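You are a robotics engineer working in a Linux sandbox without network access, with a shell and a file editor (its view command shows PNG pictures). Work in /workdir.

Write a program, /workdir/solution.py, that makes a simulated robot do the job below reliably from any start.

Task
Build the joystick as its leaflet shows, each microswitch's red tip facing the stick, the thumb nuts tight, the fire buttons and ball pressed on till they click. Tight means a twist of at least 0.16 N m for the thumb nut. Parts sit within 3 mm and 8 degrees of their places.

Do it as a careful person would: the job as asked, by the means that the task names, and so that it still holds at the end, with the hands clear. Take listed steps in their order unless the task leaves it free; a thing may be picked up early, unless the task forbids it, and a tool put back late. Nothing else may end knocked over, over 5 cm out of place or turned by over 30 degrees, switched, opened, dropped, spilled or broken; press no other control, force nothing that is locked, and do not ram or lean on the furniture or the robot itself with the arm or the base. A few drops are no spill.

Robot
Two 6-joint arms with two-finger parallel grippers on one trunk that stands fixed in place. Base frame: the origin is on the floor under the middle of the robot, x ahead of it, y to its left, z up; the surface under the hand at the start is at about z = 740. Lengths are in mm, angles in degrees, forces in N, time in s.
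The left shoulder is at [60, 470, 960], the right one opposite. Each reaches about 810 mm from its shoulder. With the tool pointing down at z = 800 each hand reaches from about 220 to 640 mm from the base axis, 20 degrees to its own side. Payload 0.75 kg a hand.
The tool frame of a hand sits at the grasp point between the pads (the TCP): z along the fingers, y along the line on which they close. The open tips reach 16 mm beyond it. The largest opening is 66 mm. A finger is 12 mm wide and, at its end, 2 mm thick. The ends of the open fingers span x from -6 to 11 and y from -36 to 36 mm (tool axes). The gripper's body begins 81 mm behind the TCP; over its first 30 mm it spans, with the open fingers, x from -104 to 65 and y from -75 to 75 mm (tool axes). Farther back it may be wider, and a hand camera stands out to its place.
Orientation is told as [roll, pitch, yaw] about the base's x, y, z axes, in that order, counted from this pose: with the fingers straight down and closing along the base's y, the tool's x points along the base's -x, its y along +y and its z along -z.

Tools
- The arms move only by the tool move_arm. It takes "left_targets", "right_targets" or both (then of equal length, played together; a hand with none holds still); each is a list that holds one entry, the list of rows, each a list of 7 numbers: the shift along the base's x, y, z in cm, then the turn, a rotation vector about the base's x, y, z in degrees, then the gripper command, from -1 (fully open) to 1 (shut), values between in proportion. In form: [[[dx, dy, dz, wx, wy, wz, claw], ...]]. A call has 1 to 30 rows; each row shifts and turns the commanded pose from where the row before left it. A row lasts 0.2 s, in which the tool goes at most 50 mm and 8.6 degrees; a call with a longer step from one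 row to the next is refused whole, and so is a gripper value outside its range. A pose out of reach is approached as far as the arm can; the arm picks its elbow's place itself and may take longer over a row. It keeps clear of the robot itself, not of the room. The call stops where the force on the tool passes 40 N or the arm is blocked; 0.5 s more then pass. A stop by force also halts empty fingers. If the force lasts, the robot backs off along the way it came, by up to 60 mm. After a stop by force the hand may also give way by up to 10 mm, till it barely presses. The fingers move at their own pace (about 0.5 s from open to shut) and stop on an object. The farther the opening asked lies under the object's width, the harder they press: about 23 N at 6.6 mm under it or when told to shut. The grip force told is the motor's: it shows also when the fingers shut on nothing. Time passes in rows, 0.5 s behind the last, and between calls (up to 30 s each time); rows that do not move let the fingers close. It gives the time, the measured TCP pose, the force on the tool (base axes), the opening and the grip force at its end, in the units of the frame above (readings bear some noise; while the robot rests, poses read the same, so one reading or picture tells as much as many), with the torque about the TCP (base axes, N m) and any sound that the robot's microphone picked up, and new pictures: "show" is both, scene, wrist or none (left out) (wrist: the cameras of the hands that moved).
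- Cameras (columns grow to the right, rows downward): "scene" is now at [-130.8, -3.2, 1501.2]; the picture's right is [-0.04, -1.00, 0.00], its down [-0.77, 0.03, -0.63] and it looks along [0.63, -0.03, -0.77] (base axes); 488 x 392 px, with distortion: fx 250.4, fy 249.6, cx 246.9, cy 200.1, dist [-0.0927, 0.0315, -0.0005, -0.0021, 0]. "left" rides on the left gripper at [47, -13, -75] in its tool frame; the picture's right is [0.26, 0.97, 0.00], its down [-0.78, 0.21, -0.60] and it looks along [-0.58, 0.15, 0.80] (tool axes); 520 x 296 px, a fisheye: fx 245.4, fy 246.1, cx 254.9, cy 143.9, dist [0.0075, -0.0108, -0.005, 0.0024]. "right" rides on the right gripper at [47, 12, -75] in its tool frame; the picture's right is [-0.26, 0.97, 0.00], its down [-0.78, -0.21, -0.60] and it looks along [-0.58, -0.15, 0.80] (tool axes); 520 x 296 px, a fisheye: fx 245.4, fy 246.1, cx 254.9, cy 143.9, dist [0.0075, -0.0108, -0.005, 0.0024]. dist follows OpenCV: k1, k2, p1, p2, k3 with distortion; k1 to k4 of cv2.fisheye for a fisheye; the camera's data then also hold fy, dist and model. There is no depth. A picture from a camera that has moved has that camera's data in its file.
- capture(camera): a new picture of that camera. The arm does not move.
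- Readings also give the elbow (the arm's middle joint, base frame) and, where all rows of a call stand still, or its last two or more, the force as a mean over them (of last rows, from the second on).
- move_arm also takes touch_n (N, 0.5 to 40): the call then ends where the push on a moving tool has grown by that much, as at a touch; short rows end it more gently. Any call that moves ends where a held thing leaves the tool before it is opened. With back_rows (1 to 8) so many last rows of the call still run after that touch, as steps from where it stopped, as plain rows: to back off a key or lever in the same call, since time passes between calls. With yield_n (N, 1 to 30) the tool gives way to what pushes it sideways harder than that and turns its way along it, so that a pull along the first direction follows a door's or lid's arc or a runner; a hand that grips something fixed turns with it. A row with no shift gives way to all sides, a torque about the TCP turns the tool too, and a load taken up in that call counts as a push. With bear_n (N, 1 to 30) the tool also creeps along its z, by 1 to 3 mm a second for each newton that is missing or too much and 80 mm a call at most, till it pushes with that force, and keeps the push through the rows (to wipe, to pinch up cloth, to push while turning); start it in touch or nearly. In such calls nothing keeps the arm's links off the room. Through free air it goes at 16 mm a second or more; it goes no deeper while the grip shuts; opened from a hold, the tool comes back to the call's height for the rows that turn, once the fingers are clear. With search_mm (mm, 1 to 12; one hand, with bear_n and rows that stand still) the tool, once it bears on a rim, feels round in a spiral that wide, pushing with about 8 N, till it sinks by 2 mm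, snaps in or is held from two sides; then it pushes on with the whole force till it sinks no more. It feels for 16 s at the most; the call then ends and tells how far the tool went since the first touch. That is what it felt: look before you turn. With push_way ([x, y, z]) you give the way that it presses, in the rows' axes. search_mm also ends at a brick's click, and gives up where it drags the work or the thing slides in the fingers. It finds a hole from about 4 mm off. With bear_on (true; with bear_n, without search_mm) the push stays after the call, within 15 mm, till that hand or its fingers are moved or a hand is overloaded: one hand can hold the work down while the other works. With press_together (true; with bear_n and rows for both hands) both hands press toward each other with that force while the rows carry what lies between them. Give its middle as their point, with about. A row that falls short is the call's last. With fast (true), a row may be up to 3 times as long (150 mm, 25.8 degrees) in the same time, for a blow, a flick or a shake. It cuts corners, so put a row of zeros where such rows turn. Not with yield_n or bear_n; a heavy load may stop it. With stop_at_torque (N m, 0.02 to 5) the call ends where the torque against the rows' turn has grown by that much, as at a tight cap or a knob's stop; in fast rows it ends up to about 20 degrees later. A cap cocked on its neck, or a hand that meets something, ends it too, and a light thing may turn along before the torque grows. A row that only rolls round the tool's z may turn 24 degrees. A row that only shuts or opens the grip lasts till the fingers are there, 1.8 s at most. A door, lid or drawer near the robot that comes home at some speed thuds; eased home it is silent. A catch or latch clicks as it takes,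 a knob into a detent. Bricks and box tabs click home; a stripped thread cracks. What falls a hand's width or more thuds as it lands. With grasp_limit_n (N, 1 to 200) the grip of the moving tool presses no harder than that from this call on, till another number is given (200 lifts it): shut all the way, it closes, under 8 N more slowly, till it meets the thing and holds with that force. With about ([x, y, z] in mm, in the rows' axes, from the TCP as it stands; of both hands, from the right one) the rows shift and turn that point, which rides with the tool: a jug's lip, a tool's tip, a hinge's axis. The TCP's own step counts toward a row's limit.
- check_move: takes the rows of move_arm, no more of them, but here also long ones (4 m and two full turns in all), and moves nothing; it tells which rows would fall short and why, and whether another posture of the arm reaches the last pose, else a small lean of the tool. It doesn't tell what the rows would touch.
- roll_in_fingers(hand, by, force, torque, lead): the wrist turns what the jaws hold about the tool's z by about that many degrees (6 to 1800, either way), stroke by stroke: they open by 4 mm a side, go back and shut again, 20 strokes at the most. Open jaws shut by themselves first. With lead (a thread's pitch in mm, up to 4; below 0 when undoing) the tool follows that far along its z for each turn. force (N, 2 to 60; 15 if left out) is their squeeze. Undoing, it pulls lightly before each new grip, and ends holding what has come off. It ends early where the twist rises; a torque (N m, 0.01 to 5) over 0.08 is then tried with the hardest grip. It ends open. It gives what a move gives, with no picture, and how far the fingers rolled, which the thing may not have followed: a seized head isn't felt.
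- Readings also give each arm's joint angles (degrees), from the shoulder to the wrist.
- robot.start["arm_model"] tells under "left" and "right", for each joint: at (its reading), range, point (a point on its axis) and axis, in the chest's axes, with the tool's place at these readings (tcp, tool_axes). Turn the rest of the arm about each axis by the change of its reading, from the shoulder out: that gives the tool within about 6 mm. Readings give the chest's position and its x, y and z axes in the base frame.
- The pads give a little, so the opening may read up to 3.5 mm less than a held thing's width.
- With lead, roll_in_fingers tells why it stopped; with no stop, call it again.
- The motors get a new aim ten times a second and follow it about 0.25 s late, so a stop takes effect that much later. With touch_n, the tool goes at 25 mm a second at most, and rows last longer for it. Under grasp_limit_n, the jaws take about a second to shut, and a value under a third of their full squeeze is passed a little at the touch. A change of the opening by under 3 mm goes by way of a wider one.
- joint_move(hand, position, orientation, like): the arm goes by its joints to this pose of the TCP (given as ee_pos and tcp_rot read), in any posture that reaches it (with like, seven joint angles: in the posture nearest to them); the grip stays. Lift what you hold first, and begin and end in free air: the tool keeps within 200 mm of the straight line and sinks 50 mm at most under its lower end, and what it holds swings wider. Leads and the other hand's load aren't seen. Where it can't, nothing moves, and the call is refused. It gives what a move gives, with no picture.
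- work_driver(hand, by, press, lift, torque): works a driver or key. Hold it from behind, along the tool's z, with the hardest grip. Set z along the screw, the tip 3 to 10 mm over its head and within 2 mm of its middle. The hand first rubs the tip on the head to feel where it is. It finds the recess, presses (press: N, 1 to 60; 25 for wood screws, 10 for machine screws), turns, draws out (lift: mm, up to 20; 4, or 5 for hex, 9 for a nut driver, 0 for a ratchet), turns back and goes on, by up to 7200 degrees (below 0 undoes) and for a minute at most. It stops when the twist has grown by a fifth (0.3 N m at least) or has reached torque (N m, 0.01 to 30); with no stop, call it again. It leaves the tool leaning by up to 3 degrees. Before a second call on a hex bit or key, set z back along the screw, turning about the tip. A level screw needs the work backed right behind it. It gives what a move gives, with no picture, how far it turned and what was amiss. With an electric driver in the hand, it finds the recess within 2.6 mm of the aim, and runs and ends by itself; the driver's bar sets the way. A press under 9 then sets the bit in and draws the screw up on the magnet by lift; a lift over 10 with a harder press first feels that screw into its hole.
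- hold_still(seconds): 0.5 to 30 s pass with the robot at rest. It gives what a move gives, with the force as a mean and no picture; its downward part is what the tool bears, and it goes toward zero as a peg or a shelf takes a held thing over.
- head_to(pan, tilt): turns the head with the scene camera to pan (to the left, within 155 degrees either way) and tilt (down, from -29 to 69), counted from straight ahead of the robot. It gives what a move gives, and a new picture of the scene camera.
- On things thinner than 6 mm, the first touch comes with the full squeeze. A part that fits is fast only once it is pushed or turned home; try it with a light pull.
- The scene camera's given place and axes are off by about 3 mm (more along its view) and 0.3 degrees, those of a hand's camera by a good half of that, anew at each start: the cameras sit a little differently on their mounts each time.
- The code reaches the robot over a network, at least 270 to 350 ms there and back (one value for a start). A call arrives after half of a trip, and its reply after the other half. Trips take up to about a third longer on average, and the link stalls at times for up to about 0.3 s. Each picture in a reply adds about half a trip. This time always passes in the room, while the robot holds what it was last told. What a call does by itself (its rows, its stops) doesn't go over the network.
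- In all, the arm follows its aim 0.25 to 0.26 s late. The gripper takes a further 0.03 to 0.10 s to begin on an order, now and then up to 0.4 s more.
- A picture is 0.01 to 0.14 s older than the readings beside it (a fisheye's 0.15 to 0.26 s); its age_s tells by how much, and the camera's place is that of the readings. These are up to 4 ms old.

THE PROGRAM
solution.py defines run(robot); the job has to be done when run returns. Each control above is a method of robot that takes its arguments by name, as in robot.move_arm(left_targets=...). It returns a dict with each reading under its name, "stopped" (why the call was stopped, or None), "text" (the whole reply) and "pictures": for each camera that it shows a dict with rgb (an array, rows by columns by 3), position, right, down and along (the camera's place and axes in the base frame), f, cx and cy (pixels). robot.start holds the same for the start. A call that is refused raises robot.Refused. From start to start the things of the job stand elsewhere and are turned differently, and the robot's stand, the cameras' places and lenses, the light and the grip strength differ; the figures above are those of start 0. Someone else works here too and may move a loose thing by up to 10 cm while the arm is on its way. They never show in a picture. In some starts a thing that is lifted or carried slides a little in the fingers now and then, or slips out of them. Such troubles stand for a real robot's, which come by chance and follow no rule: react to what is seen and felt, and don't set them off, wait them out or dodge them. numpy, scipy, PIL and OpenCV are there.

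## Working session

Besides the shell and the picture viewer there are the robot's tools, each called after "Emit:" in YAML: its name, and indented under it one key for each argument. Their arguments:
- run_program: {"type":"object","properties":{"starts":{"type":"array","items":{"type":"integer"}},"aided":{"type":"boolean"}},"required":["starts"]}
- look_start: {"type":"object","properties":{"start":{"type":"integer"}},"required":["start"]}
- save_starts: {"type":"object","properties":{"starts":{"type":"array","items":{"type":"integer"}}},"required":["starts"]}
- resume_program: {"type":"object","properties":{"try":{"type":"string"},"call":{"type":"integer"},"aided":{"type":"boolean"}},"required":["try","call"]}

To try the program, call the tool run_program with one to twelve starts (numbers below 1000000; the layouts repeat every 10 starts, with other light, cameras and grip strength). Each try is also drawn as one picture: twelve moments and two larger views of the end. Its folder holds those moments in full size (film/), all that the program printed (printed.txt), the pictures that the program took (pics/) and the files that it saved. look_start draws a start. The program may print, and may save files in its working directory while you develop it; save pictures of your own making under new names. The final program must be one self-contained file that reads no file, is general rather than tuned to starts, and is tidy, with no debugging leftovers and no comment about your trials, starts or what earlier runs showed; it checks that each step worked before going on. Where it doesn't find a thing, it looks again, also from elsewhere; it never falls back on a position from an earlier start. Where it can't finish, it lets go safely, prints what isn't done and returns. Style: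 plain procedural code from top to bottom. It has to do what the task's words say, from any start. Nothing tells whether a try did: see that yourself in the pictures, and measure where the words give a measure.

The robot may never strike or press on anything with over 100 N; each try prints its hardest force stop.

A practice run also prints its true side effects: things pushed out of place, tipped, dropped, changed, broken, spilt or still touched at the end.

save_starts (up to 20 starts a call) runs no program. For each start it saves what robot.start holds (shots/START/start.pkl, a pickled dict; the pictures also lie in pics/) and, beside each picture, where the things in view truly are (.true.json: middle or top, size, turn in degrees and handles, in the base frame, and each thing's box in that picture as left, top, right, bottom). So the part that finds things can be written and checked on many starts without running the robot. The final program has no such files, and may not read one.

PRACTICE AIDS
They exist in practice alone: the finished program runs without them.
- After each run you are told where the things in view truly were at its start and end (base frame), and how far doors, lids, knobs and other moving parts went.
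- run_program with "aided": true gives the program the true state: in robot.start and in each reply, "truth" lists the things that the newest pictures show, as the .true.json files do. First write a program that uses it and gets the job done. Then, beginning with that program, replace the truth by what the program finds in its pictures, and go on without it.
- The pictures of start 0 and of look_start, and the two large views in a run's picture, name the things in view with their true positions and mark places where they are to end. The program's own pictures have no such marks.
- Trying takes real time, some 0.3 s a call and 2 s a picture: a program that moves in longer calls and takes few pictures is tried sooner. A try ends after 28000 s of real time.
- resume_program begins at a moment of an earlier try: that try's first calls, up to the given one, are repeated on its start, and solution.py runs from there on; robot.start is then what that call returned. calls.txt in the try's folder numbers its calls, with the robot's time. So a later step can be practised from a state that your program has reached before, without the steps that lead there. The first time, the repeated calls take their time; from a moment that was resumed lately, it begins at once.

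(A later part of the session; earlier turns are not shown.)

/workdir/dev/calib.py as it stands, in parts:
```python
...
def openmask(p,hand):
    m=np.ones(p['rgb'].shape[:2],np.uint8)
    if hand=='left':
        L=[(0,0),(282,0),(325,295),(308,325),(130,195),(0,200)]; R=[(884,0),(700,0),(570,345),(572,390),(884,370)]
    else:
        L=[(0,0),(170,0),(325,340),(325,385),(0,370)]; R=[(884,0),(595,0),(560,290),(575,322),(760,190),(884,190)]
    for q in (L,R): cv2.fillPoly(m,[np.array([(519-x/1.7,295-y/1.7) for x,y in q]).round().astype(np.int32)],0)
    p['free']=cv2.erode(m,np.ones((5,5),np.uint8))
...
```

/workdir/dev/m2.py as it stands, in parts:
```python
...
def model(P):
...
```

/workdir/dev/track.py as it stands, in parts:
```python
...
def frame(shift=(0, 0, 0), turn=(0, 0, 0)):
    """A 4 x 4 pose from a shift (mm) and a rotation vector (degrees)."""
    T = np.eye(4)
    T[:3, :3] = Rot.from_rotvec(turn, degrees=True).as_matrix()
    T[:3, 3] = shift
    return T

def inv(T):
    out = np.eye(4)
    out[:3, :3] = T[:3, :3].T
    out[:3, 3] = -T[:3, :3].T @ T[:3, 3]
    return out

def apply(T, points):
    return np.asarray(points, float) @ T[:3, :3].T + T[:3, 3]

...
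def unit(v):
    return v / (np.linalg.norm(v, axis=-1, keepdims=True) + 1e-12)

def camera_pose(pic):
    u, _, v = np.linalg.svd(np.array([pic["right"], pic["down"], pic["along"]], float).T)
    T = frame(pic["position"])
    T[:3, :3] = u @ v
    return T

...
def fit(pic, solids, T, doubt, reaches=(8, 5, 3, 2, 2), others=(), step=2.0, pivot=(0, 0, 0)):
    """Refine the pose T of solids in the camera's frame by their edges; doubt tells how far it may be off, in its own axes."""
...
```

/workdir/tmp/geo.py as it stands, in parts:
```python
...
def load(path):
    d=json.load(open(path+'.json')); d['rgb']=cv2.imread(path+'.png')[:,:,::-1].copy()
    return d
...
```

Emit:
run_program:
  starts: [3,13]
  aided: true

```text
start 3: the program ran to its end; ended at 443 s after 358 calls; force stops 0; side effects: none; picture: runs/005_start3/film.png
truly, at the start (base frame, mm): joystick case middle [364.0, -24.0, 765.0], turned 123.0 degrees; centring bush middle [587.0, 78.0, 746.0], turned 170.0 degrees; microswitch middle [702.0, 300.0, 745.0], turned 24.0 degrees; microswitch middle [377.0, 155.0, 745.0], turned 82.0 degrees; microswitch middle [401.0, 231.0, 745.0], turned -179.0 degrees; microswitch middle [475.0, 304.0, 745.0], turned 56.0 degrees; stick shaft middle [536.0, 191.0, 788.0], turned -65.0 degrees; gate plate middle [500.0, 174.0, 761.0], turned -65.0 degrees; joystick cover middle [653.0, -160.0, 747.0], turned -88.0 degrees; dust washer middle [519.0, 36.0, 745.0], turned 33.0 degrees; thumb nut middle [578.0, -335.0, 747.0], turned 5.0 degrees; fire button middle [447.0, -415.0, 754.0], turned -102.0 degrees; thumb nut middle [666.0, -326.0, 747.0], turned 146.0 degrees; fire button middle [516.0, -48.0, 754.0], turned 130.0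 degrees; ball top middle [362.0, -205.0, 756.0], turned -72.0 degrees; parts rest middle [516.0, 181.0, 749.0], turned -65.0 degrees
truly, at the end (base frame, mm): joystick case middle [364.0, -24.0, 765.0], turned 123.0 degrees; centring bush middle [587.0, 78.0, 746.0], turned 170.0 degrees; microswitch middle [702.0, 300.0, 745.0], turned 24.0 degrees; microswitch middle [377.0, 155.0, 745.0], turned 82.0 degrees; microswitch middle [401.0, 231.0, 745.0], turned -179.0 degrees; microswitch middle [475.0, 304.0, 745.0], turned 56.0 degrees; stick shaft middle [536.0, 191.0, 788.0], turned -65.0 degrees; gate plate middle [500.0, 174.0, 761.0], turned -65.0 degrees; joystick cover middle [653.0, -160.0, 747.0], turned -88.0 degrees; dust washer middle [519.0, 36.0, 745.0], turned 33.0 degrees; thumb nut middle [578.0, -335.0, 747.0], turned 5.0 degrees; fire button middle [447.0, -415.0, 754.0], turned -102.0 degrees; thumb nut middle [666.0, -326.0, 747.0], turned 146.0 degrees; fire button middle [516.0, -48.0, 754.0], turned 130.0 degrees; ball top middle [362.0, -205.0, 756.0], turned -72.0 degrees; eight keycap middle [480.0, -468.0, 746.0], turned -105.0 degrees
 95.7, 20.2, 108.4, 136.0]
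left_elbow: [117.5, 465.6, 1262
cal time_s: 236.9
left_ee_pos: [330.2, 383.1, 1064.0]
left_tcp_rot: [30.6, -1.8, 128.6]
left_contact_force: [-4.5, -0.5, -1.2]
left_wrist_torque: [0.02, -0.19, 0.03]
left_gripper_width: 65.7
left_grip_force: 0.1
left_joint angles: [4.5, -0.8, 0.0, 95.7, 20.3, 108.4, 136.0]
left_elbow: [117.5, 465.6, 126
cal time_s: 238.5
left_ee_pos: [330.5, 383.3, 1063.7]
left_tcp_rot: [30.6, -1.8, 128.6]
left_contact_force: [-5.6, 0.4, -1.7]
left_wrist_torque: [0.02, -0.11, 0.02]
left_gripper_width: 65.7
left_grip_force: 0.0
left_joint angles: [4.5, -0.8, 0.0, 95.6, 20.3, 108.5, 136.0]
left_elbow: [117.5, 465.6, 1262
cal time_s: 239.7
left_ee_pos: [330.5, 383.3, 1063.8]
left_tcp_rot: [30.6, -1.8, 128.6]
left_contact_force: [-4.5, 0.3, -1.1]
left_wrist_torque: [0.03, -0.13, -0.02]
left_gripper_width: 65.7
left_grip_force: 0.1
left_joint angles: [4.4, -0.8, 0.0, 95.6, 20.3, 108.5, 136.0]
left_elbow: [117.5, 465.6, 126
cal time_s: 241.1
left_ee_pos: [330.6, 383.3, 1063.8]
left_tcp_rot: [30.6, -1.8, 128.6]
left_contact_force: [-3.8, 0.6, -1.8]
left_wrist_torque: [0.01, -0.14, -0.03]
left_gripper_width: 65.7
left_grip_force: 0.1
left_joint angles: [4.4, -0.8, 0.0, 95.6, 20.3, 108.5, 136.0]
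left_elbow: [117.5, 465.6, 126
cal time_s: 245.3
left_ee_pos: [330.7, 383.3, 1063.7]
left_tcp_rot: [30.7, -1.8, 128.6]
left_contact_force: [-3.5, 0.0, -0.8]
left_wrist_torque: [-0.03, -0.09, 0.01]
left_gripper_width: 65.7
left_grip_force: 0.1
left_joint angles: [4.4, -0.8, 0.0, 95.6, 20.3, 108.5, 136.0]
left_elbow: [117.5, 465.6, 126
step0 time_s: 248.5
left_ee_pos: [330.8, 383.3, 1063.7]
left_tcp_rot: [30.7, -1.8, 128.6]
left_contact_force: [-2.1, -0.1, -0.7]
left_wrist_torque: [0.04, -0.07, 0.03]
left_gripper_width: 65.7
left_grip_force: 0.0
left_joint angles: [4.4, -0.7, 0.0, 95.6, 20.3, 108.5, 136.0]
left_elbow: [113.4, 467.4, 126
step1 time_s: 276.2
left_ee_pos: [331.0, 383.1, 1063.1]
left_tcp_rot: [30.8, -1.9, 128.7]
left_contact_force: [-1.3, -0.4, -0.4]
left_wrist_torque: [0.02, -0.04, -0.05]
left_gripper_width: 65.7
left_grip_force: 0.0
left_joint angles: [4.4, -0.6, 0.0, 95.5, 20.3, 108.5, 136.0]
left_elbow: [113.4, 467.4, 12
 time_s: 432.9
left_ee_pos: [331.3, 382.8, 1061.7]
left_tcp_rot: [31.0, -2.3, 128.6]
left_contact_force: [-0.3, 0.6, -0.3]
left_wrist_torque: [0.01, 0.03, 0.0]
left_gripper_width: 65.7
left_grip_force: 0.0
left_joint angles: [4.6, -0.3, 0.0, 95.5, 20.2, 108.6, 136.2]
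left_elbow: [119.9, 463.2, 1259.7

start 13: the program ran to its end; ended at 488 s after 358 calls; force stops 0; side effects: none; picture: runs/005_start13/film.png
truly, at the start (base frame, mm): joystick case middle [364.0, -24.0, 765.0], turned 123.0 degrees; centring bush middle [587.0, 78.0, 746.0], turned 170.0 degrees; microswitch middle [702.0, 300.0, 745.0], turned 24.0 degrees; microswitch middle [377.0, 155.0, 745.0], turned 82.0 degrees; microswitch middle [401.0, 231.0, 745.0], turned -179.0 degrees; microswitch middle [475.0, 304.0, 745.0], turned 56.0 degrees; stick shaft middle [536.0, 191.0, 788.0], turned -65.0 degrees; gate plate middle [500.0, 174.0, 761.0], turned -65.0 degrees; joystick cover middle [653.0, -160.0, 747.0], turned -88.0 degrees; dust washer middle [519.0, 36.0, 745.0], turned 33.0 degrees; thumb nut middle [578.0, -335.0, 747.0], turned 5.0 degrees; fire button middle [447.0, -415.0, 754.0], turned -102.0 degrees; thumb nut middle [666.0, -326.0, 747.0], turned 146.0 degrees; fire button middle [516.0, -48.0, 754.0], turned 130.0 degrees; ball top middle [362.0, -205.0, 756.0], turned -72.0 degrees; parts rest middle [516.0, 181.0, 749.0], turned -65.0 degrees
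truly, at the end (base frame, mm): joystick case middle [364.0, -24.0, 765.0], turned 123.0 degrees; centring bush middle [587.0, 78.0, 746.0], turned 170.0 degrees; microswitch middle [702.0, 300.0, 745.0], turned 24.0 degrees; microswitch middle [377.0, 155.0, 745.0], turned 82.0 degrees; microswitch middle [401.0, 231.0, 745.0], turned -179.0 degrees; microswitch middle [475.0, 304.0, 745.0], turned 56.0 degrees; stick shaft middle [536.0, 191.0, 788.0], turned -65.0 degrees; gate plate middle [500.0, 174.0, 761.0], turned -65.0 degrees; joystick cover middle [653.0, -160.0, 747.0], turned -88.0 degrees; dust washer middle [519.0, 36.0, 745.0], turned 33.0 degrees; thumb nut middle [578.0, -335.0, 747.0], turned 5.0 degrees; fire button middle [447.0, -415.0, 754.0], turned -102.0 degrees; thumb nut middle [666.0, -326.0, 747.0], turned 146.0 degrees; fire button middle [516.0, -48.0, 754.0], turned 130.0 degrees; ball top middle [362.0, -205.0, 756.0], turned -72.0 degrees; eight keycap middle [480.0, -468.0, 746.0], turned -105.0 degrees
, 94.8, 20.0, 109.4, 135.8]
left_elbow: [115.8, 468.0, 125
cal time_s: 259.3
left_ee_pos: [330.0, 384.7, 1068.9]
left_tcp_rot: [30.3, -1.8, 128.2]
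left_contact_force: [-5.5, 0.1, -2.0]
left_wrist_torque: [0.07, -0.13, 0.03]
left_gripper_width: 65.3
left_grip_force: 0.0
left_joint angles: [4.4, -1.0, 0.0, 94.8, 20.0, 109.4, 135.8]
left_elbow: [115.8, 468.0, 1259
cal time_s: 261.1
left_ee_pos: [330.1, 384.7, 1068.9]
left_tcp_rot: [30.3, -1.8, 128.2]
left_contact_force: [-4.8, -0.2, -2.4]
left_wrist_torque: [0.05, -0.14, 0.01]
left_gripper_width: 65.3
left_grip_force: 0.0
left_joint angles: [4.4, -1.0, 0.0, 94.8, 20.0, 109.4, 135.8]
left_elbow: [115.8, 468.0, 125
cal time_s: 262.5
left_ee_pos: [330.2, 384.8, 1068.9]
left_tcp_rot: [30.4, -1.8, 128.2]
left_contact_force: [-3.4, -1.0, -1.1]
left_wrist_torque: [0.04, -0.09, 0.04]
left_gripper_width: 65.3
left_grip_force: 0.0
left_joint angles: [4.4, -1.0, 0.0, 94.8, 20.0, 109.4, 135.8]
left_elbow: [115.8, 468.0, 125
cal time_s: 263.8
left_ee_pos: [330.2, 384.8, 1068.9]
left_tcp_rot: [30.4, -1.8, 128.2]
left_contact_force: [-2.8, 0.2, -1.4]
left_wrist_torque: [-0.02, -0.13, 0.0]
left_gripper_width: 65.3
left_grip_force: 0.0
left_joint angles: [4.4, -1.0, 0.0, 94.8, 20.0, 109.4, 135.8]
left_elbow: [115.8, 468.0, 1259
cal time_s: 268.4
left_ee_pos: [330.3, 384.8, 1068.9]
left_tcp_rot: [30.4, -1.8, 128.2]
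left_contact_force: [-3.6, -0.3, 0.1]
left_wrist_torque: [0.03, -0.1, 0.01]
left_gripper_width: 65.3
left_grip_force: 0.1
left_joint angles: [4.4, -0.9, 0.0, 94.7, 20.0, 109.4, 135.9]
left_elbow: [115.8, 468.0, 1259.
step0 time_s: 272.0
left_ee_pos: [330.1, 384.8, 1068.8]
left_tcp_rot: [30.4, -1.9, 128.2]
left_contact_force: [-2.2, -0.2, -0.4]
left_wrist_torque: [0.02, -0.09, -0.02]
left_gripper_width: 65.3
left_grip_force: 0.0
left_joint angles: [4.4, -0.9, 0.0, 94.7, 20.0, 109.5, 135.9]
left_elbow: [113.0, 465.1, 12
step0 time_s: 275.4
left_ee_pos: [330.2, 384.8, 1068.7]
left_tcp_rot: [30.4, -1.9, 128.2]
left_contact_force: [-2.0, 1.2, -0.2]
left_wrist_torque: [0.07, -0.09, 0.02]
left_gripper_width: 65.3
left_grip_force: 0.2
left_joint angles: [4.4, -0.9, 0.0, 94.7, 20.0, 109.5, 135.9]
left_elbow: [113.0, 465.1, 1262
 time_s: 477.2
left_ee_pos: [330.9, 384.8, 1067.3]
left_tcp_rot: [30.7, -2.1, 128.3]
left_contact_force: [-0.4, -0.7, 0.7]
left_wrist_torque: [0.02, 0.0, -0.02]
left_gripper_width: 65.3
left_grip_force: 0.1
left_joint angles: [4.3, -0.6, 0.0, 94.7, 20.1, 109.5, 136.0]
left_elbow: [118.0, 465.0, 1259.
```

```bash
ls /workdir/runs/
```

```text
002_start1
003_start0
004_start0
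005_start13
005_start3
```

```bash
cd /workdir; ls -l --time-style=full-iso runs/005_start*/{log.pkl,calls.txt} runs/005_start*/pics/000_left.png | cut -c24-; python3 - <<'E'
import pickle,numpy as np
from scipy.spatial.transform import Rotation as Rot
np.set_printoptions(suppress=True,linewidth=200,precision=1)
L=pickle.load(open('runs/005_start3/log.pkl','rb'))
for i,l in enumerate(L):
    if l['tag'].startswith('step') or l['tag'] in('back','creep'): continue
    h=l['h'];r=l['r']; R=Rot.from_euler('xyz',r[h+'_tcp_rot'],degrees=True)
    extra=[x for x in r['text'].split('\n') if not x.startswith(('left_','right_','chest','head','time'))]
    print(i,l['tag'],h,l['cp'],np.array(r[h+'_ee_pos'])-l['cp'],(R*Rot.from_matrix(l['cR']).inv()).as_rotvec(degrees=True),r[h+'_joint angles'],r[h+'_gripper_width'],str(extra)[:250] if i<14 else '')
print(list(L[3]['r'].keys()))
E
```

```text
t     7349 1970-01-01 00:00:00.000000000 +0000 runs/005_start13/calls.txt
t 26538981 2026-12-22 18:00:58.541235624 +0000 runs/005_start13/log.pkl
t   210186 1970-01-01 00:00:00.000000000 +0000 runs/005_start13/pics/000_left.png
t     7341 1970-01-01 00:00:00.000000000 +0000 runs/005_start3/calls.txt
t 26539796 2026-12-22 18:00:23.889237180 +0000 runs/005_start3/log.pkl
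t   201313 1970-01-01 00:00:00.000000000 +0000 runs/005_start3/pics/000_left.png
0  right [ 300. -330. 1000.] [0.7 0.9 2.3] [-0.   0.7  0. ] [30.1, -13.5, 0.0, 115.7, 0.4, 78.4, 29.9] 66.1 ["right joints allow a turn about the tool's z of: [140.0, -200.0]"]
1 cal left [325.6   2.4 821.7] [-1.3  4.9 -0. ] [-0.1  1.   0.1] [59.9, 45.1, 0.0, 66.0, 1.0, 69.5, 9.7] 66.1 ["left joints allow a turn about the tool's z of: [180.0, -160.0]"]
2 cal left [326.  -51.1 821.7] [-1.3  4.4 -0.9] [ 0.4 -0.4 -0.1] [63.0, 57.6, 0.0, 41.9, -0.4, 80.6, 83.0] 66.1 ["left joints allow a turn about the tool's z of: [250.0, -90.0]"]
3 cal left [368.4 -70.4 821.7] [-22.   10.4   0.8] [  0.6  -0.8 -26.7] [62.0, 70.7, 0.0, 15.6, -1.0, 93.6, 115.2] 66.1 ['left hand out of reach, approached as far as the arm can: row 5 (row 5: joint 2 at its end (1 is at the shoulder); short by 4.0 mm and 4.0 degrees)', "left joints allow a turn about the tool's z of: [290.0, -60.0]"]
4 cal left [375.7  21.1 821.7] [-28.3 -38.6 -22.4] [   1.2    4.4 -124.8] [59.9, 58.1, 0.0, 45.2, -1.1, 80.1, 175.2] 66.1 ['left hand out of reach, approached as far as the arm can: row 9 (row 9: joint 6 at its end (1 is at the shoulder); short by 4.0 mm and 7.0 degrees)', "left joints allow a turn about the tool's z of: [350.0, 0.0]"]
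5 cal left [302.4  27.9 801.4] [ 45.5 -44.5  -1.8] [-17.6  25.5 162.4] [59.8, 57.9, 0.0, 45.6, -1.1, 80.0, 175.2] 66.1 ['left hand out of reach, approached as far as the arm can: row 1 (row 1: joint 6 at its end (1 is at the shoulder); short by 8.0 mm and 7.0 degrees)', "left joints allow a turn about the tool's z of: [350.0, 0.0]"]
6 cal left [297.8   1.7 813.9] [ 52.  -21.1  -2.1] [-23.9  -4.1 162. ] [59.7, 58.0, 0.0, 43.0, -0.9, 82.4, 175.3] 66.1 ['left hand out of reach, approached as far as the arm can: row 1 (row 1: joint 6 at its end (1 is at the shoulder); short by 8.0 mm and 6.0 degrees)', "left joints allow a turn about the tool's z of: [350.0, 0.0]"]
7 cal left [328.8  29.3 821. ] [ 53.1 -23.2   2. ] [ 40.9  48.7 151.9] [45.9, 57.6, 0.0, 46.1, 27.5, 83.4, 151.2] 66.1 ["left joints allow a turn about the tool's z of: [320.0, -20.0]"]
8 cal left [289.4 -37.9 808.1] [75.6 19.4 -6.8] [-18.   35.2 131.7] [51.4, 52.0, 0.0, 59.3, 21.6, 64.4, 174.9] 66.1 ['left hand out of reach, approached as far as the arm can: row 4 (row 4: joint 6 at its end (1 is at the shoulder); short by 7.0 mm and 5.0 degrees)', "left joints allow a turn about the tool's z of: [350.0, 0.0]"]
9 cal left [250.8  63.3 904.6] [73.2 15.5 -4.7] [ 32.7  20.9 133. ] [48.4, 43.6, 0.0, 58.4, 18.6, 100.9, 132.5] 66.1 ["left joints allow a turn about the tool's z of: [300.0, -40.0]"]
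10 cal left [326.5  -6.9 813.3] [37.  48.9 61.2] [ 37.1  12.2 125.4] [47.3, 69.5, 0.0, 13.6, 22.8, 119.8, 144.0] 66.1 ['left hand out of reach, approached as far as the arm can: row 3 (row 3: joint 2 at its end (1 is at the shoulder); short by 34.0 mm and 4.0 degrees)', "left joints allow a turn about the tool's z of: [320.0, -30.0]"]
172  left [300. 330. 900.] [29.5 49.7 55.6] [ 19.8  33.8 125.5] [5.0, 5.0, 0.0, 110.2, 19.4, 90.1, 130.1] 66.1 
173  left [330. 330. 960.] [30.3 51.4 60.1] [-120.1   34.1   41.3] [11.0, -36.7, 0.0, 146.5, 29.0, 17.8, 104.1] 66.1 
174 fing left [330. 330. 960.] [30.1 51.2 59.9] [-120.    33.9   41.2] [11.2, -36.7, 0.0, 146.6, 28.4, 17.5, 104.6] 66.1 
175 fing left [330. 330. 960.] [30.1 51.5 59.7] [-119.7   33.8   41. ] [11.3, -36.8, 0.0, 146.7, 28.0, 17.4, 104.6] 46.0 
176 fing left [330. 330. 960.] [29.8 51.2 59.6] [-119.9   34.1   41.1] [11.2, -36.8, 0.0, 146.7, 29.0, 17.5, 104.0] 30.1 
177 fing left [330. 330. 960.] [29.8 51.4 59.6] [-119.8   33.9   40.9] [11.2, -36.8, 0.0, 146.8, 28.7, 17.4, 104.0] 17.2 
178 fing left [330. 330. 960.] [29.4 52.3 58.5] [-120.1   33.7   41.5] [11.4, -36.9, 0.0, 146.8, 27.2, 17.4, 106.1] 0.0 
179  left [ 300.  330. 1000.] [29.  52.9 62.8] [ 18.6  33.3 125.3] [4.6, -1.0, 0.0, 96.1, 20.2, 108.3, 136.0] 65.7 
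180 cal right [325.6 -50.4 821.7] [-0.2 -5.   4.6] [ 0.3  0.8 -0.2] [57.0, 36.7, 0.0, 80.8, 0.9, 62.7, 6.8] 66.1 
181 cal right [326.    3.1 821.7] [-1.  -5.2  2.6] [-0.5 -0.5  0.1] [60.7, 45.8, 0.0, 64.2, -0.6, 70.2, 80.7] 66.1 
182 cal right [368.4  22.4 821.7] [-3.6 -3.6  0.7] [-1.6 -0.4  0.4] [58.4, 57.1, 0.0, 42.7, -1.1, 81.3, 138.1] 66.1 
183 cal right [375.7 -69.1 821.7] [ -8.8  63.9 -18.6] [ -0.8   4.2 122.1] [56.9, 55.0, 0.0, 50.6, -0.9, 77.7, 175.0] 66.1 
184 cal right [302.4 -75.9 801.4] [64.1 68.4  1.8] [  17.8   26.3 -165.8] [56.6, 54.4, 0.0, 51.9, -0.2, 77.1, 175.1] 66.1 
185 cal right [328.8 -77.3 821. ] [54.6 69.2 17.1] [ -31.    22.  -165.5] [51.8, 68.6, 0.0, 18.1, 9.2, 104.1, 169.3] 66.1 
186 cal right [297.8 -49.7 813.9] [83.7 46.8 32.5] [  11.6   -5.3 -164.7] [53.8, 69.2, 0.0, 14.7, 4.8, 105.6, 171.8] 66.1 
187 cal right [289.4 -10.1 808.1] [86.7  6.4  5.5] [   7.5   13.4 -121.9] [53.8, 65.4, 0.0, 28.7, 5.8, 95.6, 175.1] 66.1 
188 cal right [ 250.8 -111.3  904.6] [88.8  9.6 11.3] [ -21.6    0.1 -122.1] [53.1, 40.7, 0.0, 58.5, -0.8, 102.8, 124.8] 66.1 
189 cal right [326.5 -41.1 813.3] [ 51.2 -27.6  73.7] [ -28.4   -9.  -114.1] [51.3, 67.1, 0.0, 13.9, 0.9, 123.9, 127.9] 66.1 
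351  right [ 300. -330.  900.] [ 46.9 -33.3  66.4] [ -27.4   11.7 -114.2] [17.8, 9.0, 0.0, 100.3, 3.9, 95.3, 133.6] 66.1 
352  right [ 330. -330.  960.] [ 42.5 -37.3  64.1] [103.2  18.6 -56.2] [33.6, -26.4, 0.0, 133.8, -40.6, 42.2, 175.0] 66.1 
353 fing right [ 330. -330.  960.] [ 42.3 -37.3  64. ] [103.1  18.6 -56.1] [33.6, -26.5, 0.0, 133.9, -40.8, 42.1, 175.0] 66.1 
354 fing right [ 330. -330.  960.] [ 41.7 -37.2  63.9] [103.1  18.6 -56.3] [33.7, -26.5, 0.0, 134.0, -40.8, 42.2, 175.2] 46.0 
355 fing right [ 330. -330.  960.] [ 41.8 -37.1  64.4] [103.1  18.5 -56. ] [33.9, -26.5, 0.0, 134.0, -41.2, 42.2, 175.4] 30.0 
356 fing right [ 330. -330.  960.] [ 41.6 -37.1  64.3] [103.1  18.5 -56. ] [33.9, -26.6, 0.0, 134.0, -41.2, 42.2, 175.5] 15.9 
357 fing right [ 330. -330.  960.] [ 41.5 -37.1  64.3] [103.1  18.4 -56. ] [33.9, -26.6, 0.0, 134.1, -41.2, 42.2, 175.6] 0.0 
['stopped', 'text', 'time_s', 'left_ee_pos', 'left_tcp_rot', 'left_contact_force', 'left_wrist_torque', 'left_gripper_width', 'left_grip_force', 'left_joint angles', 'left_elbow', 'left hand out of reach, approached as far as the arm can', 'right_ee_pos', 'right_tcp_rot', 'right_contact_force', 'right_wrist_torque', 'right_gripper_width', 'right_grip_force', 'right_joint angles', 'right_elbow', "left joints allow a turn about the tool's z of", 'chest position', 'chest axes', 'head pan, tilt', 'truth', 'pictures']
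```

```bash
cd /workdir; cat > dev/k1.py <<'E'
import pickle,numpy as np
from track import *
import matplotlib
np.set_printoptions(suppress=True,linewidth=200,precision=2)
st=pickle.load(open('../shots/3/start.pkl','rb'))
J6=[0,1,3,4,5,6]
def fk(h,q,jac=False):
    m=st['arm_model'][h]; T=frame(st['chest position']); T[:3,:3]=np.array(st['chest axes']).T; ax=[];pt=[]
    for k,j in enumerate(J6):
        a=unit(np.array(m['axis'][j])); p=np.array(m['point'][j]); ax.append(T[:3,:3]@a); pt.append(apply(T,p))
        T=T@frame(p,a*(q[k]-m['at'][j]))@frame(-p)
    E=frame(m['tcp']); E[:3,:3]=Rot.from_matrix(np.array(m['tool_axes']).T).as_matrix(); T=T@E
    if jac: return T,np.array([np.r_[np.cross(a,T[:3,3]-p)*np.pi/180,a] for a,p in zip(ax,pt)]).T
    return T
DOWN=np.diag([-1.,1,-1])
def read(r,h):
    T=frame(r[h+'_ee_pos']); T[:3,:3]=Rot.from_euler('xyz',r[h+'_tcp_rot'],degrees=True).as_matrix()@DOWN; return T
def diff(A,B): return np.r_[A[:3,3]-B[:3,3],Rot.from_matrix(A[:3,:3]@B[:3,:3].T).as_rotvec(degrees=True)]
if __name__=='__main__':
    L=pickle.load(open('../runs/005_start3/log.pkl','rb'))
    e=np.array([diff(fk(l['h'],np.array(l['r'][l['h']+'_joint angles'])[J6]),read(l['r'],l['h'])) for l in L]); print(e.std(0),np.abs(e).max(0))
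    for tag,lo in (('step0',0),('step2',0),('step5',0),('back',0),('creep',0)):
        S=[l for l in L if l['tag']==tag and l['h']=='left']; print(tag)
        for l in S[:(24 if tag!='back' else 12)]:
            r=l['r']; print(l['cp']-S[0]['cp'],diff(read(r,'left'),read(S[0]['r'],'left')),np.array(r['left_joint angles'])[J6],r['left_contact_force'],r['left_wrist_torque'],r['time_s'])
E
cd dev; python3 k1.py 2>&1 | cut -c1-190 || true
```

```text
Traceback (most recent call last):
  File "/workdir/dev/k1.py", line 3, in <module>
    import matplotlib
ModuleNotFoundError: No module named 'matplotlib'
```

```bash
cd /workdir/dev; sed -i '/matplotlib/d' k1.py; sed -i "s/for tag,lo in .*/for tag,lo in (('step0',0),('step2',0),('back',0),('creep',0)):/; s/precision=2/precision=1/" k1.py; python3 k1.py 2>&1 | cut -c1-170 | tr -s ' '
```

```text
[0.2 0.2 0.3 0.1 0.1 0.1] [0.8 0.7 0.9 0.1 0.1 0.1]
step0
[0. 0. 0.] [0. 0. 0. 0. 0. 0.] [ 47.2 70.2 12.8 22.9 120.4 144.1] [-3.4, 2.3, 1.8] [-0.18, -0.23, 0.12] 24.1
[2. 0. 0.] [ 0.6 -0.9 1.2 -0.3 -0.3 0.1] [ 47.2 70.3 12.2 22.9 120.4 144.1] [-2.1, 2.3, 2.0] [-0.17, -0.24, 0.09] 25.2
[4. 0. 0.] [ 3.2 0.4 0.9 -0.4 -0.2 0.3] [ 46.9 70.4 12.1 23. 120.4 144.1] [-3.0, 2.0, 2.9] [0.01, -0.07, 0.01] 26.2
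[6. 0. 0.] [ 3.4 0.5 0.8 -0.4 -0.2 0.3] [ 46.8 70.6 11.7 23. 120.6 144.2] [-1.3, -0.3, 1.7] [0.19, 0.08, -0.11] 27.2
[8. 0. 0.] [ 3.9 0.8 0.4 -0.5 -0.2 0.5] [ 46.7 70.7 11.6 23.1 120.5 144.2] [-0.1, -0.2, 2.7] [0.21, 0.18, -0.07] 28.2
[10. 0. 0.] [ 4. 0.8 0.2 -0.5 -0.2 0.5] [ 46.7 70.7 11.6 23.1 120.5 144.2] [-0.2, 0.3, 2.9] [0.2, 0.14, -0.08] 29.2
[8. 0. 0.] [ 0.1 5.1 -22.9 1.4 1.7 0.3] [ 46.7 70.5 17.3 22.5 118.1 142.9] [8.3, -8.8, -5.7] [0.07, 0.14, -0.05] 30.3
[6. 0. 0.] [ 0. 5.3 -20.3 1.2 1.2 0.7] [ 46.7 68. 21.5 22. 115.8 142.2] [16.7, -18.5, -3.4] [0.14, 0.27, -0.08] 31.3
[4. 0. 0.] [ -2.3 5.6 -19.5 1.2 1.2 0.7] [ 46.9 66.2 25. 21.7 114.2 141.7] [20.2, -20.5, -3.1] [0.19, 0.26, -0.07] 32.4
[2. 0. 0.] [ -3.9 5.8 -19.9 1.1 1.1 0.7] [ 47. 65.2 27. 21.6 113.2 141.3] [15.1, -15.3, -3.6] [0.09, 0.13, -0.03] 33.5
[0. 0. 0.] [ -5.8 5.3 -19.4 1.1 1.1 0.6] [ 47.2 64.7 28. 21.6 112.7 141.3] [20.5, -22.2, -2.6] [0.2, 0.21, -0.06] 34.7
[-2. 0. 0.] [ -7.5 5.7 -19.9 1.2 1.2 0.7] [ 47.3 63.8 29.7 21.5 111.8 141.1] [21.7, -22.6, -1.8] [0.18, 0.25, -0.08] 35.7
[-4. 0. 0.] [ -9.4 5.6 -20.2 1.1 1.1 0.7] [ 47.4 63. 31.4 21.4 111. 140.8] [22.1, -23.3, -2.3] [0.17, 0.26, -0.11] 36.8
[-6. 0. 0.] [-11.1 5.1 -19.7 1.1 1.1 0.6] [ 47.6 62.6 32.1 21.4 110.6 140.8] [21.9, -21.8, -2.9] [0.17, 0.23, -0.08] 37.8
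[-8. 0. 0.] [-13.8 5.2 -19.8 1.2 1.1 0.6] [ 47.7 61.8 33.8 21.4 109.8 140.7] [22.9, -23.3, -1.4] [0.21, 0.26, -0.07] 38.8
[-10. 0. 0.] [-15.4 4.6 -19.8 1.1 1.1 0.6] [ 47.9 61.4 34.5 21.4 109.4 140.6] [21.0, -23.5, -2.0] [0.19, 0.22, -0.08] 39.9
[-12. 0. 0.] [-17.1 4.8 -19.7 1.1 1.1 0.7] [ 48. 60.7 35.8 21.3 108.7 140.6] [21.8, -23.1, -1.0] [0.15, 0.23, -0.06] 41.1
[-14. 0. 0.] [-18.6 5.2 -18.8 1.1 1.1 0.6] [ 48.1 60.1 37. 21.3 108.2 140.5] [20.8, -22.0, -2.7] [0.21, 0.23, -0.07] 42.1
[-12. 0. 0.] [-19.6 4.6 -18.8 1.1 1. 0.6] [ 48.2 60. 37. 21.3 108.2 140.5] [-5.2, 5.5, -6.2] [-0.19, -0.23, 0.09] 43.1
[-10. 0. 0.] [-17.9 3.2 -14.4 0.7 0.7 0.3] [ 48.2 60.1 35.9 21.4 108.7 140.5] [-9.2, 9.4, -4.4] [-0.23, -0.23, 0.08] 44.1
[-8. 0. 0.] [-16.7 2.3 -11.2 0.4 0.4 0.2] [ 48.2 60.1 35.2 21.4 109. 140.5] [-6.2, 4.8, -3.2] [-0.18, -0.1, 0.07] 45.1
[-6. 0. 0.] [-13.8 1.4 -5.6 -0.1 0. 0.2] [ 48. 60.2 33.7 21.4 109.8 140.6] [-15.8, 15.5, -1.9] [-0.23, -0.21, 0.14] 46.4
[-4. 0. 0.] [-11. 0.5 -0.2 -0.6 -0.4 0.1] [ 47.9 60.4 32.2 21.4 110.6 140.6] [-19.5, 19.8, -0.5] [-0.25, -0.23, 0.1] 47.4
[-2. 0. 0.] [-9. 0.8 -0.5 -0.6 -0.4 0.2] [ 47.7 61.1 30.9 21.4 111.2 140.7] [-19.8, 20.4, -0.9] [-0.23, -0.21, 0.1] 48.4
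step2
[0. 0. 0.] [0. 0. 0. 0. 0. 0.] [ 47.7 64.1 28.9 21.6 112.3 141.4] [4.0, -6.0, -5.2] [-0.27, -0.22, 0.12] 74.1
[0. 0. 2.] [ 0.3 -0.2 2.1 -0.2 -0.2 -0. ] [ 47.7 63.9 29. 21.6 112.3 141.3] [13.3, -14.7, -4.5] [-0.18, -0.18, 0.1] 75.1
[0. 0. 4.] [-0.1 0.7 2.8 0.1 0.1 -0.1] [ 47.7 63.9 28.8 21.6 112.7 141.4] [-1.1, 0.9, -6.2] [-0.2, -0.2, 0.09] 76.2
[0. 0. 6.] [ 1.3 -0.4 7.9 -0.1 -0.2 -0.2] [ 47.6 64.1 27.5 21.7 113.5 141.7] [-5.1, 5.2, -5.4] [-0.17, -0.27, 0.13] 77.2
[0. 0. 8.] [ 0.9 -0.3 8.9 -0. -0.2 -0.1] [ 47.6 64.1 27.4 21.7 113.8 141.8] [-4.3, 4.3, -5.7] [-0.19, -0.26, 0.08] 78.2
[ 0. 0. 10.] [ 1.4 -0.6 13. -0.2 -0.3 -0.1] [ 47.6 64.1 26.5 21.8 114.4 142.2] [3.4, -3.5, -4.6] [-0.04, -0.12, 0.04] 79.3
[0. 0. 8.] [ 1.5 -0.7 12.8 -0.2 -0.4 -0. ] [ 47.6 64. 26.7 21.8 114.1 142.1] [18.0, -18.9, -1.0] [0.24, 0.2, -0.1] 80.3
[0. 0. 6.] [ 0.6 -0.2 9.7 -0.1 -0.2 0.1] [ 47.6 63.8 27.7 21.8 113.5 141.9] [19.1, -21.0, -2.0] [0.19, 0.21, -0.09] 81.3
[0. 0. 4.] [ 0.8 -0.5 9.7 -0.2 -0.3 0.1] [ 47.6 63.8 27.7 21.8 113.4 141.9] [13.1, -12.6, -1.1] [0.21, 0.24, -0.1] 82.3
[0. 0. 2.] [ 1. -0.7 7.8 -0.3 -0.4 -0. ] [ 47.6 63.7 28.3 21.7 112.9 141.6] [18.6, -19.8, -1.0] [0.18, 0.25, -0.07] 83.3
[0. 0. 0.] [ 1.1 -0.8 7.9 -0.3 -0.4 -0. ] [ 47.6 63.7 28.2 21.7 113. 141.7] [4.8, -5.0, -1.9] [0.17, 0.22, -0.08] 84.3
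[ 0. 0. -2.] [ 1.5 -1.2 7.9 -0.5 -0.5 0.1] [ 47.6 63.7 28.2 21.7 112.8 141.7] [6.0, -6.0, -1.9] [0.16, 0.2, -0.09] 85.3
[ 0. 0. -4.] [ 1.3 -0.8 4.2 -0.5 -0.5 0.1] [ 47.6 63.5 29.2 21.6 112. 141.3] [16.4, -18.8, -0.7] [0.19, 0.24, -0.07] 86.3
[ 0. 0. -6.] [ 0.9 -0.3 0.6 -0.4 -0.4 -0. ] [ 47.6 63.4 30.2 21.5 111.3 140.9] [16.0, -17.2, -1.5] [0.14, 0.23, -0.1] 87.4
[ 0. 0. -8.] [ 1. -0.3 -0.5 -0.5 -0.5 -0. ] [ 47.6 63.3 30.5 21.4 111. 140.8] [17.9, -18.9, 0.3] [0.2, 0.26, -0.05] 88.4
[ 0. 0. -10.] [ 1.3 -0.5 -0.8 -0.7 -0.6 -0. ] [ 47.6 63.3 30.6 21.4 110.8 140.7] [15.0, -18.3, -0.2] [0.17, 0.25, -0.07] 89.4
[ 0. 0. -12.] [ 0.9 -0.1 -2.8 -0.6 -0.5 0.1] [ 47.6 63.2 31.1 21.3 110.4 140.6] [16.2, -17.9, -0.5] [0.16, 0.27, -0.1] 90.4
[ 0. 0. -14.] [ 1. -0.2 -2.8 -0.6 -0.6 -0. ] [ 47.6 63.2 31.1 21.3 110.4 140.5] [2.4, -2.2, -1.7] [0.13, 0.17, -0.07] 91.4
[ 0. 0. -12.] [ 1. -0.2 -2.7 -0.6 -0.6 0.1] [ 47.6 63.2 31.1 21.3 110.4 140.5] [9.0, -9.5, 0.1] [0.15, 0.18, -0.1] 92.4
[ 0. 0. -10.] [ 1.1 -0.3 -2.6 -0.6 -0.6 0.1] [ 47.6 63.2 31.1 21.3 110.4 140.5] [3.2, -2.8, -3.1] [-0.14, -0.12, 0.11] 93.4
[ 0. 0. -8.] [ 0.8 0.2 -2.2 -0.5 -0.5 -0. ] [ 47.6 63.2 31. 21.3 110.7 140.5] [-5.8, 6.5, -3.6] [-0.23, -0.24, 0.1] 94.4
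[ 0. 0. -6.] [ 0.9 0.1 -0.3 -0.5 -0.4 -0.1] [ 47.6 63.3 30.7 21.4 111. 140.6] [-8.0, 7.9, -5.0] [-0.2, -0.25, 0.07] 95.5
[ 0. 0. -4.] [ 0.9 0.2 0.5 -0.5 -0.4 -0.1] [ 47.6 63.3 30.5 21.4 111.2 140.7] [-7.5, 8.0, -5.0] [-0.24, -0.27, 0.07] 96.5
[ 0. 0. -2.] [ 0.9 0.3 1. -0.4 -0.4 -0.1] [ 47.6 63.2 30.5 21.4 111.3 140.7] [4.4, -5.2, -4.6] [-0.14, -0.2, 0.04] 97.5
back
[0. 0. 0.] [0. 0. 0. 0. 0. 0.] [ 46.6 66.7 18.3 22.2 116.4 141.8] [-1.0, 1.3, 2.5] [-0.16, -0.28, 0.11] 174.1
[-14. 0. 0.] [-18.6 8.9 -27.5 3.1 3. 0.3] [ 47.2 62. 34.1 21.7 109.8 140.1] [1.5, -0.3, -5.3] [0.21, 0.25, -0.06] 175.7
[-28. 0. 0.] [-29.3 6.7 -22.9 2.3 2.2 0.3] [ 48.2 58. 40.7 21.6 105.9 139.6] [21.0, -20.1, -2.4] [0.2, 0.25, -0.08] 177.2
[-14. 0. 0.] [-17.2 2.7 -4.1 0.6 0.9 -0.1] [ 47.5 59.1 34.6 21.6 109. 139.8] [-18.8, 20.9, -1.6] [-0.23, -0.13, 0.13] 178.8
[-14. 14. 0.] [-17.8 17.6 -22.5 2.3 2.3 0. ] [ 46.6 58. 40.8 20.9 106.5 137.8] [19.0, -21.9, -2.1] [0.15, 0.24, -0.08] 180.4
[-14. 0. 0.] [-13.6 3.2 -4.6 0.7 0.8 0.1] [ 47.3 60.1 32.6 21.5 109.9 140. ] [-18.5, 21.5, -1.4] [-0.19, -0.24, 0.04] 181.9
[-14. -14. 0.] [-13.1 -11.9 -4.4 0.4 0.6 0.2] [ 48.2 69.3 14.3 23.5 117.7 144.7] [-3.8, 5.1, 1.9] [-0.19, -0.28, 0.14] 183.5
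[-14. 0. 0.] [-20.7 6.7 -29. 3.2 3.1 -0. ] [ 47.6 62.6 33.3 21.7 110.1 140.3] [1.5, -1.5, -5.2] [0.15, 0.26, -0.1] 185.1
[-14. 0. 14.] [-18. 4.4 -13. 2.6 2.4 -0.2] [ 47.6 62.5 30.2 21.9 112.2 141. ] [-2.8, 3.4, -6.1] [-0.2, -0.28, 0.09] 186.6
[-14. 0. 0.] [-17.2 3.8 -20.7 2.1 2.1 0. ] [ 47.5 62.1 32.3 21.7 110.1 140.2] [19.2, -20.4, -1.9] [0.21, 0.24, -0.07] 188.2
[-14. 0. -14.] [-17.1 3.7 -30.9 1.7 1.8 0.2] [ 47.5 61.9 34.5 21.4 107.8 139.4] [16.6, -18.1, -0.3] [0.18, 0.29, -0.07] 189.8
[-14. 0. 0.] [-18.7 6.3 -28.1 2.5 2.4 -0.1] [ 47.5 61.9 34.1 21.5 109.1 139.7] [-2.0, 1.6, -6.1] [-0.23, -0.27, 0.06] 191.3
creep
[0. 0. 0.] [0. 0. 0. 0. 0. 0.] [ 47.5 61.8 34. 21.5 109.1 139.7] [0.9, -1.3, -5.5] [-0.17, -0.23, 0.06] 194.3
[0. 0. 0.] [ 0.5 -0.2 1.1 -0.1 -0.1 -0. ] [ 47.4 61.7 33.9 21.5 109.1 139.7] [3.2, -2.9, -4.8] [-0.12, -0.2, 0.04] 197.1
[0. 0. 0.] [ 0.6 -0.8 2.3 -0.2 -0.2 -0. ] [ 47.4 61.6 33.8 21.5 109.2 139.7] [3.5, -4.8, -4.5] [-0.15, -0.17, 0.09] 199.9
[0. 0. 0.] [ 0.8 -0.7 3.1 -0.3 -0.3 -0. ] [ 47.4 61.6 33.8 21.5 109.2 139.7] [3.2, -5.4, -4.3] [-0.13, -0.11, 0.05] 202.7
[0. 0. 0.] [ 0.9 -1. 4.1 -0.4 -0.4 0.1] [ 47.4 61.5 33.8 21.5 109.2 139.7] [6.0, -5.8, -3.7] [-0.09, -0.12, 0.04] 205.6
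```

```bash
cd /workdir/dev; cat > k2.py <<'E'
from calib import *
from k1 import fk,J6,read,diff
import m2
np.set_printoptions(suppress=True,linewidth=200,precision=1)
P,_=pickle.load(open('../tmp/caseP.pkl','rb')); M=m2.model(P)
W=frame([364,-24,740],[0,0,123]); out=[]
for s in (3,13):
  L=pickle.load(open(f'../runs/005_start{s}/log.pkl','rb'))
  for h in ('left','right'):
    C=np.eye(4)
    for l in L:
        if l['h']!=h or l['tag'] not in('cal','back'): continue
        p=l['r']['pictures'][h]; p['smooth']=cv2.GaussianBlur(p['rgb'].astype(np.float32),(0,0),0.6); openmask(p,h)
        cam=camera_pose(p); best=None
        for C0 in (C,np.eye(4)):
            T,q,sp=fit(p,M,inv(C0@cam)@W,[15]*3+[5]*3,reaches=(16,12,8,5,3,2,2))
            if best is None or q>best[1]: best=T,q,sp
            if q>.65: break
        T,q,sp=best; true=W@inv(T)@inv(cam)@read(l['r'],h)
        if q>.6: C=W@inv(T)@inv(cam); out.append((s,h,l['tag'],np.array(l['r'][h+'_joint angles'])[J6],read(l['r'],h),true,sp))
        if l['tag']=='cal' or s==3: print(s,h,l['tag'],round(q,2),diff(true,read(l['r'],h)),np.array(l['r'][h+'_joint angles'])[J6])
pickle.dump(out,open('../tmp/cal.pkl','wb'))
E
python3 k2.py | tr -s ' '
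```

```text
3 left cal 0.76 [-1.7 -4.1 -2.1 -2. 0.7 -3.9] [59.9 45.1 66. 1. 69.5 9.7]
3 left cal 0.8 [-0.5 -2.6 -2.4 -2.1 1.3 -4.7] [63. 57.6 41.9 -0.4 80.6 83. ]
3 left cal 0.73 [-0.4 -3.4 1.2 -2.8 0.9 -5.6] [ 62. 70.7 15.6 -1. 93.6 115.2]
3 left cal 0.81 [-3.1 -0.8 -2.7 -2.2 1.3 -4.8] [ 59.9 58.1 45.2 -1.1 80.1 175.2]
3 left cal 0.81 [-2.8 -1. -2.5 -2.3 1.3 -4.3] [ 59.8 57.9 45.6 -1.1 80. 175.2]
3 left cal 0.82 [-3.5 -0.1 -5.1 -2.1 1.4 -4.4] [ 59.7 58. 43. -0.9 82.4 175.3]
3 left cal 0.71 [ 0.2 -0.7 0.1 -4. -1.6 -3.1] [ 45.9 57.6 46.1 27.5 83.4 151.2]
3 left cal 0.75 [-0.6 -1.1 0.5 -3.3 -0.9 -3.6] [ 51.4 52. 59.3 21.6 64.4 174.9]
3 left cal 0.83 [ -7.1 16. -16.5 -11.1 -1.7 -3.8] [ 48.4 43.6 58.4 18.6 100.9 132.5]
3 left cal 0.86 [ 1.1 -2.1 3.5 -6.4 -0.2 -3.7] [ 47.3 69.5 13.6 22.8 119.8 144. ]
3 left back 0.86 [-2.2 -0.1 0.3 -5.6 -0.3 -3.9] [ 46.6 66.7 18.3 22.2 116.4 141.8]
3 left back 0.86 [-2.1 0.6 -3.1 -5.4 1.1 -3.1] [ 47.2 62. 34.1 21.7 109.8 140.1]
3 left back 0.95 [-1. 0. -1.5 -5.8 0.9 -3.2] [ 48.2 58. 40.7 21.6 105.9 139.6]
3 left back 0.87 [-2.1 0.8 -1.6 -5.8 0.6 -3.5] [ 47.5 59.1 34.6 21.6 109. 139.8]
3 left back 0.94 [-1.2 -0.4 -2.2 -5.7 0.8 -3.1] [ 46.6 58. 40.8 20.9 106.5 137.8]
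3 left back 0.86 [-1.8 1.2 -2. -5.8 0.6 -3.4] [ 47.3 60.1 32.6 21.5 109.9 140. ]
3 left back 0.75 [-0.7 -0.4 0.2 -5.8 0.3 -3.8] [ 48.2 69.3 14.3 23.5 117.7 144.7]
3 left back 0.9 [-2.9 1.2 -4.1 -5.1 1.6 -3.1] [ 47.6 62.6 33.3 21.7 110.1 140.3]
3 left back 0.86 [-1.8 0.6 -1.7 -5.8 0.8 -3.4] [ 47.6 62.5 30.2 21.9 112.2 141. ]
3 left back 0.87 [-1.2 0.2 -1.4 -5.7 0.8 -3.3] [ 47.5 62.1 32.3 21.7 110.1 140.2]
3 left back 0.87 [-1.5 -0.1 -1.5 -5.8 0.7 -3.3] [ 47.5 61.9 34.5 21.4 107.8 139.4]
3 left back 0.89 [-1.6 0.4 -2. -5.7 0.8 -3.2] [ 47.5 61.9 34.1 21.5 109.1 139.7]
3 right cal 0.85 [ 0.2 -8.2 4. -0.9 1.3 -1.3] [57. 36.7 80.8 0.9 62.7 6.8]
3 right cal 0.81 [ 1.2 -5.4 3.5 -1.2 1.3 -0.8] [60.7 45.8 64.2 -0.6 70.2 80.7]
3 right cal 0.82 [ 2.7 -4.2 3.5 -1.2 1.3 -1. ] [ 58.4 57.1 42.7 -1.1 81.3 138.1]
3 right cal 0.79 [ 3.5 -4.4 3.3 -1.2 1.5 -0.8] [ 56.9 55. 50.6 -0.9 77.7 175. ]
3 right cal 0.81 [ 3.5 -3.9 2.7 -1.4 1.4 -0.8] [ 56.6 54.4 51.9 -0.2 77.1 175.1]
3 right cal 0.85 [ 1.7 -8.6 -5.9 -2.4 2.1 -0.8] [ 51.8 68.6 18.1 9.2 104.1 169.3]
3 right cal 0.86 [ 6.8 -9.3 0.6 -0.4 3. -0.6] [ 53.8 69.2 14.7 4.8 105.6 171.8]
3 right cal 0.87 [ 5.9 -2.2 7.5 -0.6 1.2 -0.6] [ 53.8 65.4 28.7 5.8 95.6 175.1]
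3 right cal 0.99 [ 2.6 -4. 1.7 -0.7 1.2 -0.9] [ 53.1 40.7 58.5 -0.8 102.8 124.8]
3 right cal 0.94 [-1.9 -7.4 1.5 -2.4 1.8 -0.4] [ 51.3 67.1 13.9 0.9 123.9 127.9]
3 right back 0.95 [ 1.9 -2.8 5.2 -1.3 1.1 -0.6] [ 50.4 60.9 26.9 1.2 116.5 126.9]
3 right back 0.94 [ 2.7 -2.5 4.7 -1.3 1. -0.6] [ 51. 58.7 35.2 1.4 112.4 127.6]
3 right back 0.95 [ 2.2 -2. 4.7 -1.4 0.9 -0.6] [ 52.1 55.3 41.8 1.8 109.2 128.7]
3 right back 0.97 [ 1.9 -2.3 4.6 -1.3 1. -0.6] [ 51.4 55.3 38. 1.6 111.1 127.9]
3 right back 0.93 [ 1.8 -3.1 4.5 -1.4 1. -0.5] [ 51.9 61.9 25. 1.8 117.4 128.7]
3 right back 0.96 [ 2.4 -1.8 5.4 -1.3 0.9 -0.5] [ 51.4 58.3 36.1 1.6 111.9 127.9]
3 right back 0.96 [ 1.9 -0.9 4.8 -1.5 0.8 -0.6] [ 50.5 54. 44.2 1.2 108. 126.9]
3 right back 0.96 [ 1.6 -3.8 4.5 -1.2 1.1 -0.6] [ 51. 55.6 37.1 1.4 111.6 127.6]
3 right back 0.9 [ 3.9 4.2 10.2 -2.3 1.3 -0.9] [ 51. 55.8 34.7 1.4 114.1 127.6]
3 right back 0.96 [ 1.9 -2.5 5.3 -1.2 1. -0.6] [ 51.1 56. 35.5 1.4 112.5 127.6]
3 right back 0.95 [ 2.6 -1.7 7.8 -1.2 0.8 -0.6] [ 51.1 56.4 37.8 1.4 109.8 127.6]
3 right back 0.94 [ 1.4 -2.2 4.6 -1.3 0.8 -0.5] [ 51.1 56.3 36.7 1.4 111.7 127.6]
13 left cal 0.84 [ 0.3 -0. -0.6 -2.3 0.8 -3.5] [60.1 45.3 65.5 0.8 69.9 9.9]
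13 left cal 0.84 [-1.9 0.7 -2.2 -1.9 0.9 -4.6] [63. 57.8 41.1 -0.5 81.2 82.9]
13 left cal 0.83 [-2.7 -3.9 7.2 -2.8 0.5 -6. ] [ 61.9 70.3 16.6 -1.1 93. 115.3]
13 left cal 0.9 [-4.4 -1.6 -2.4 -2. 1.6 -4.6] [ 60. 58.1 44.8 -1.1 80.8 174.9]
13 left cal 0.91 [-4. -1.7 -2. -2.2 1.4 -4.1] [ 60. 58. 45. -1.1 80.6 174.9]
13 left cal 0.9 [-5.5 -0.4 -7.4 -2.3 1.7 -4.2] [ 59.9 58. 42.5 -1.4 83. 175.3]
13 left cal 0.78 [-0.8 -1.1 0.5 -3.6 -1.1 -3. ] [ 46.1 57.5 46.9 27.5 83.2 151.3]
13 left cal 0.91 [ 0. -0.9 2.3 -3.3 -0.2 -3.8] [ 51.6 51.8 59.3 21.1 64.7 175. ]
13 left cal 0.84 [ -9.4 13.6 -12.2 -9.9 -2. -3.4] [ 48.2 43.7 57.3 18.3 102.1 132.5]
13 left cal 0.95 [ 1.4 -4.2 8.6 -6.1 -0.4 -3.8] [ 47.1 68. 16.3 22.2 118.7 142.7]
13 right cal 0.85 [ 2. -4. -3.2 -1.1 1.4 -1.4] [57.1 36.5 82. 0.7 61.4 6.9]
13 right cal 0.77 [ 4. -4.7 -3.6 -1.1 1.2 -0.8] [60.7 46.5 63.4 -0.6 70.6 80.9]
13 right cal 0.77 [ 3.1 -6. -3.6 -1.2 1.2 -0.5] [ 58.5 57.6 41.9 -1.1 81.5 138.2]
13 right cal 0.78 [ 2.1 -5.4 -2.7 -1.2 1.4 -0.6] [ 56.9 55.5 50.1 -0.8 78.4 175. ]
13 right cal 0.77 [ 1.6 -5.2 -3.3 -1.4 1.1 -0.6] [ 56.6 55. 50.9 -0.1 77.7 175.3]
13 right cal 0.82 [ -1.5 -10.6 -13.3 -2.6 2.4 -0.6] [ 52.3 68.7 18.2 8.2 103.1 169.8]
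13 right cal 0.83 [ 1.2 -7.2 0.4 -0.4 1.6 -0.5] [ 55.4 70.5 12.1 1.9 105.7 173.8]
13 right cal 0.83 [ 2.2 -6.5 7.7 -1. 1.2 -0.4] [ 55.4 69.5 20.6 2.2 100.7 175.1]
13 right cal 0.99 [ 1.7 -5.4 -2.7 -0.5 0.5 -0.9] [ 54.7 38.6 61.7 -3.7 99. 123.9]
13 right cal 0.75 [ -2.4 -10.5 -5.2 -2.1 1.5 -0.2] [ 52.8 65.8 17.9 -2.2 119.9 126.3]
```

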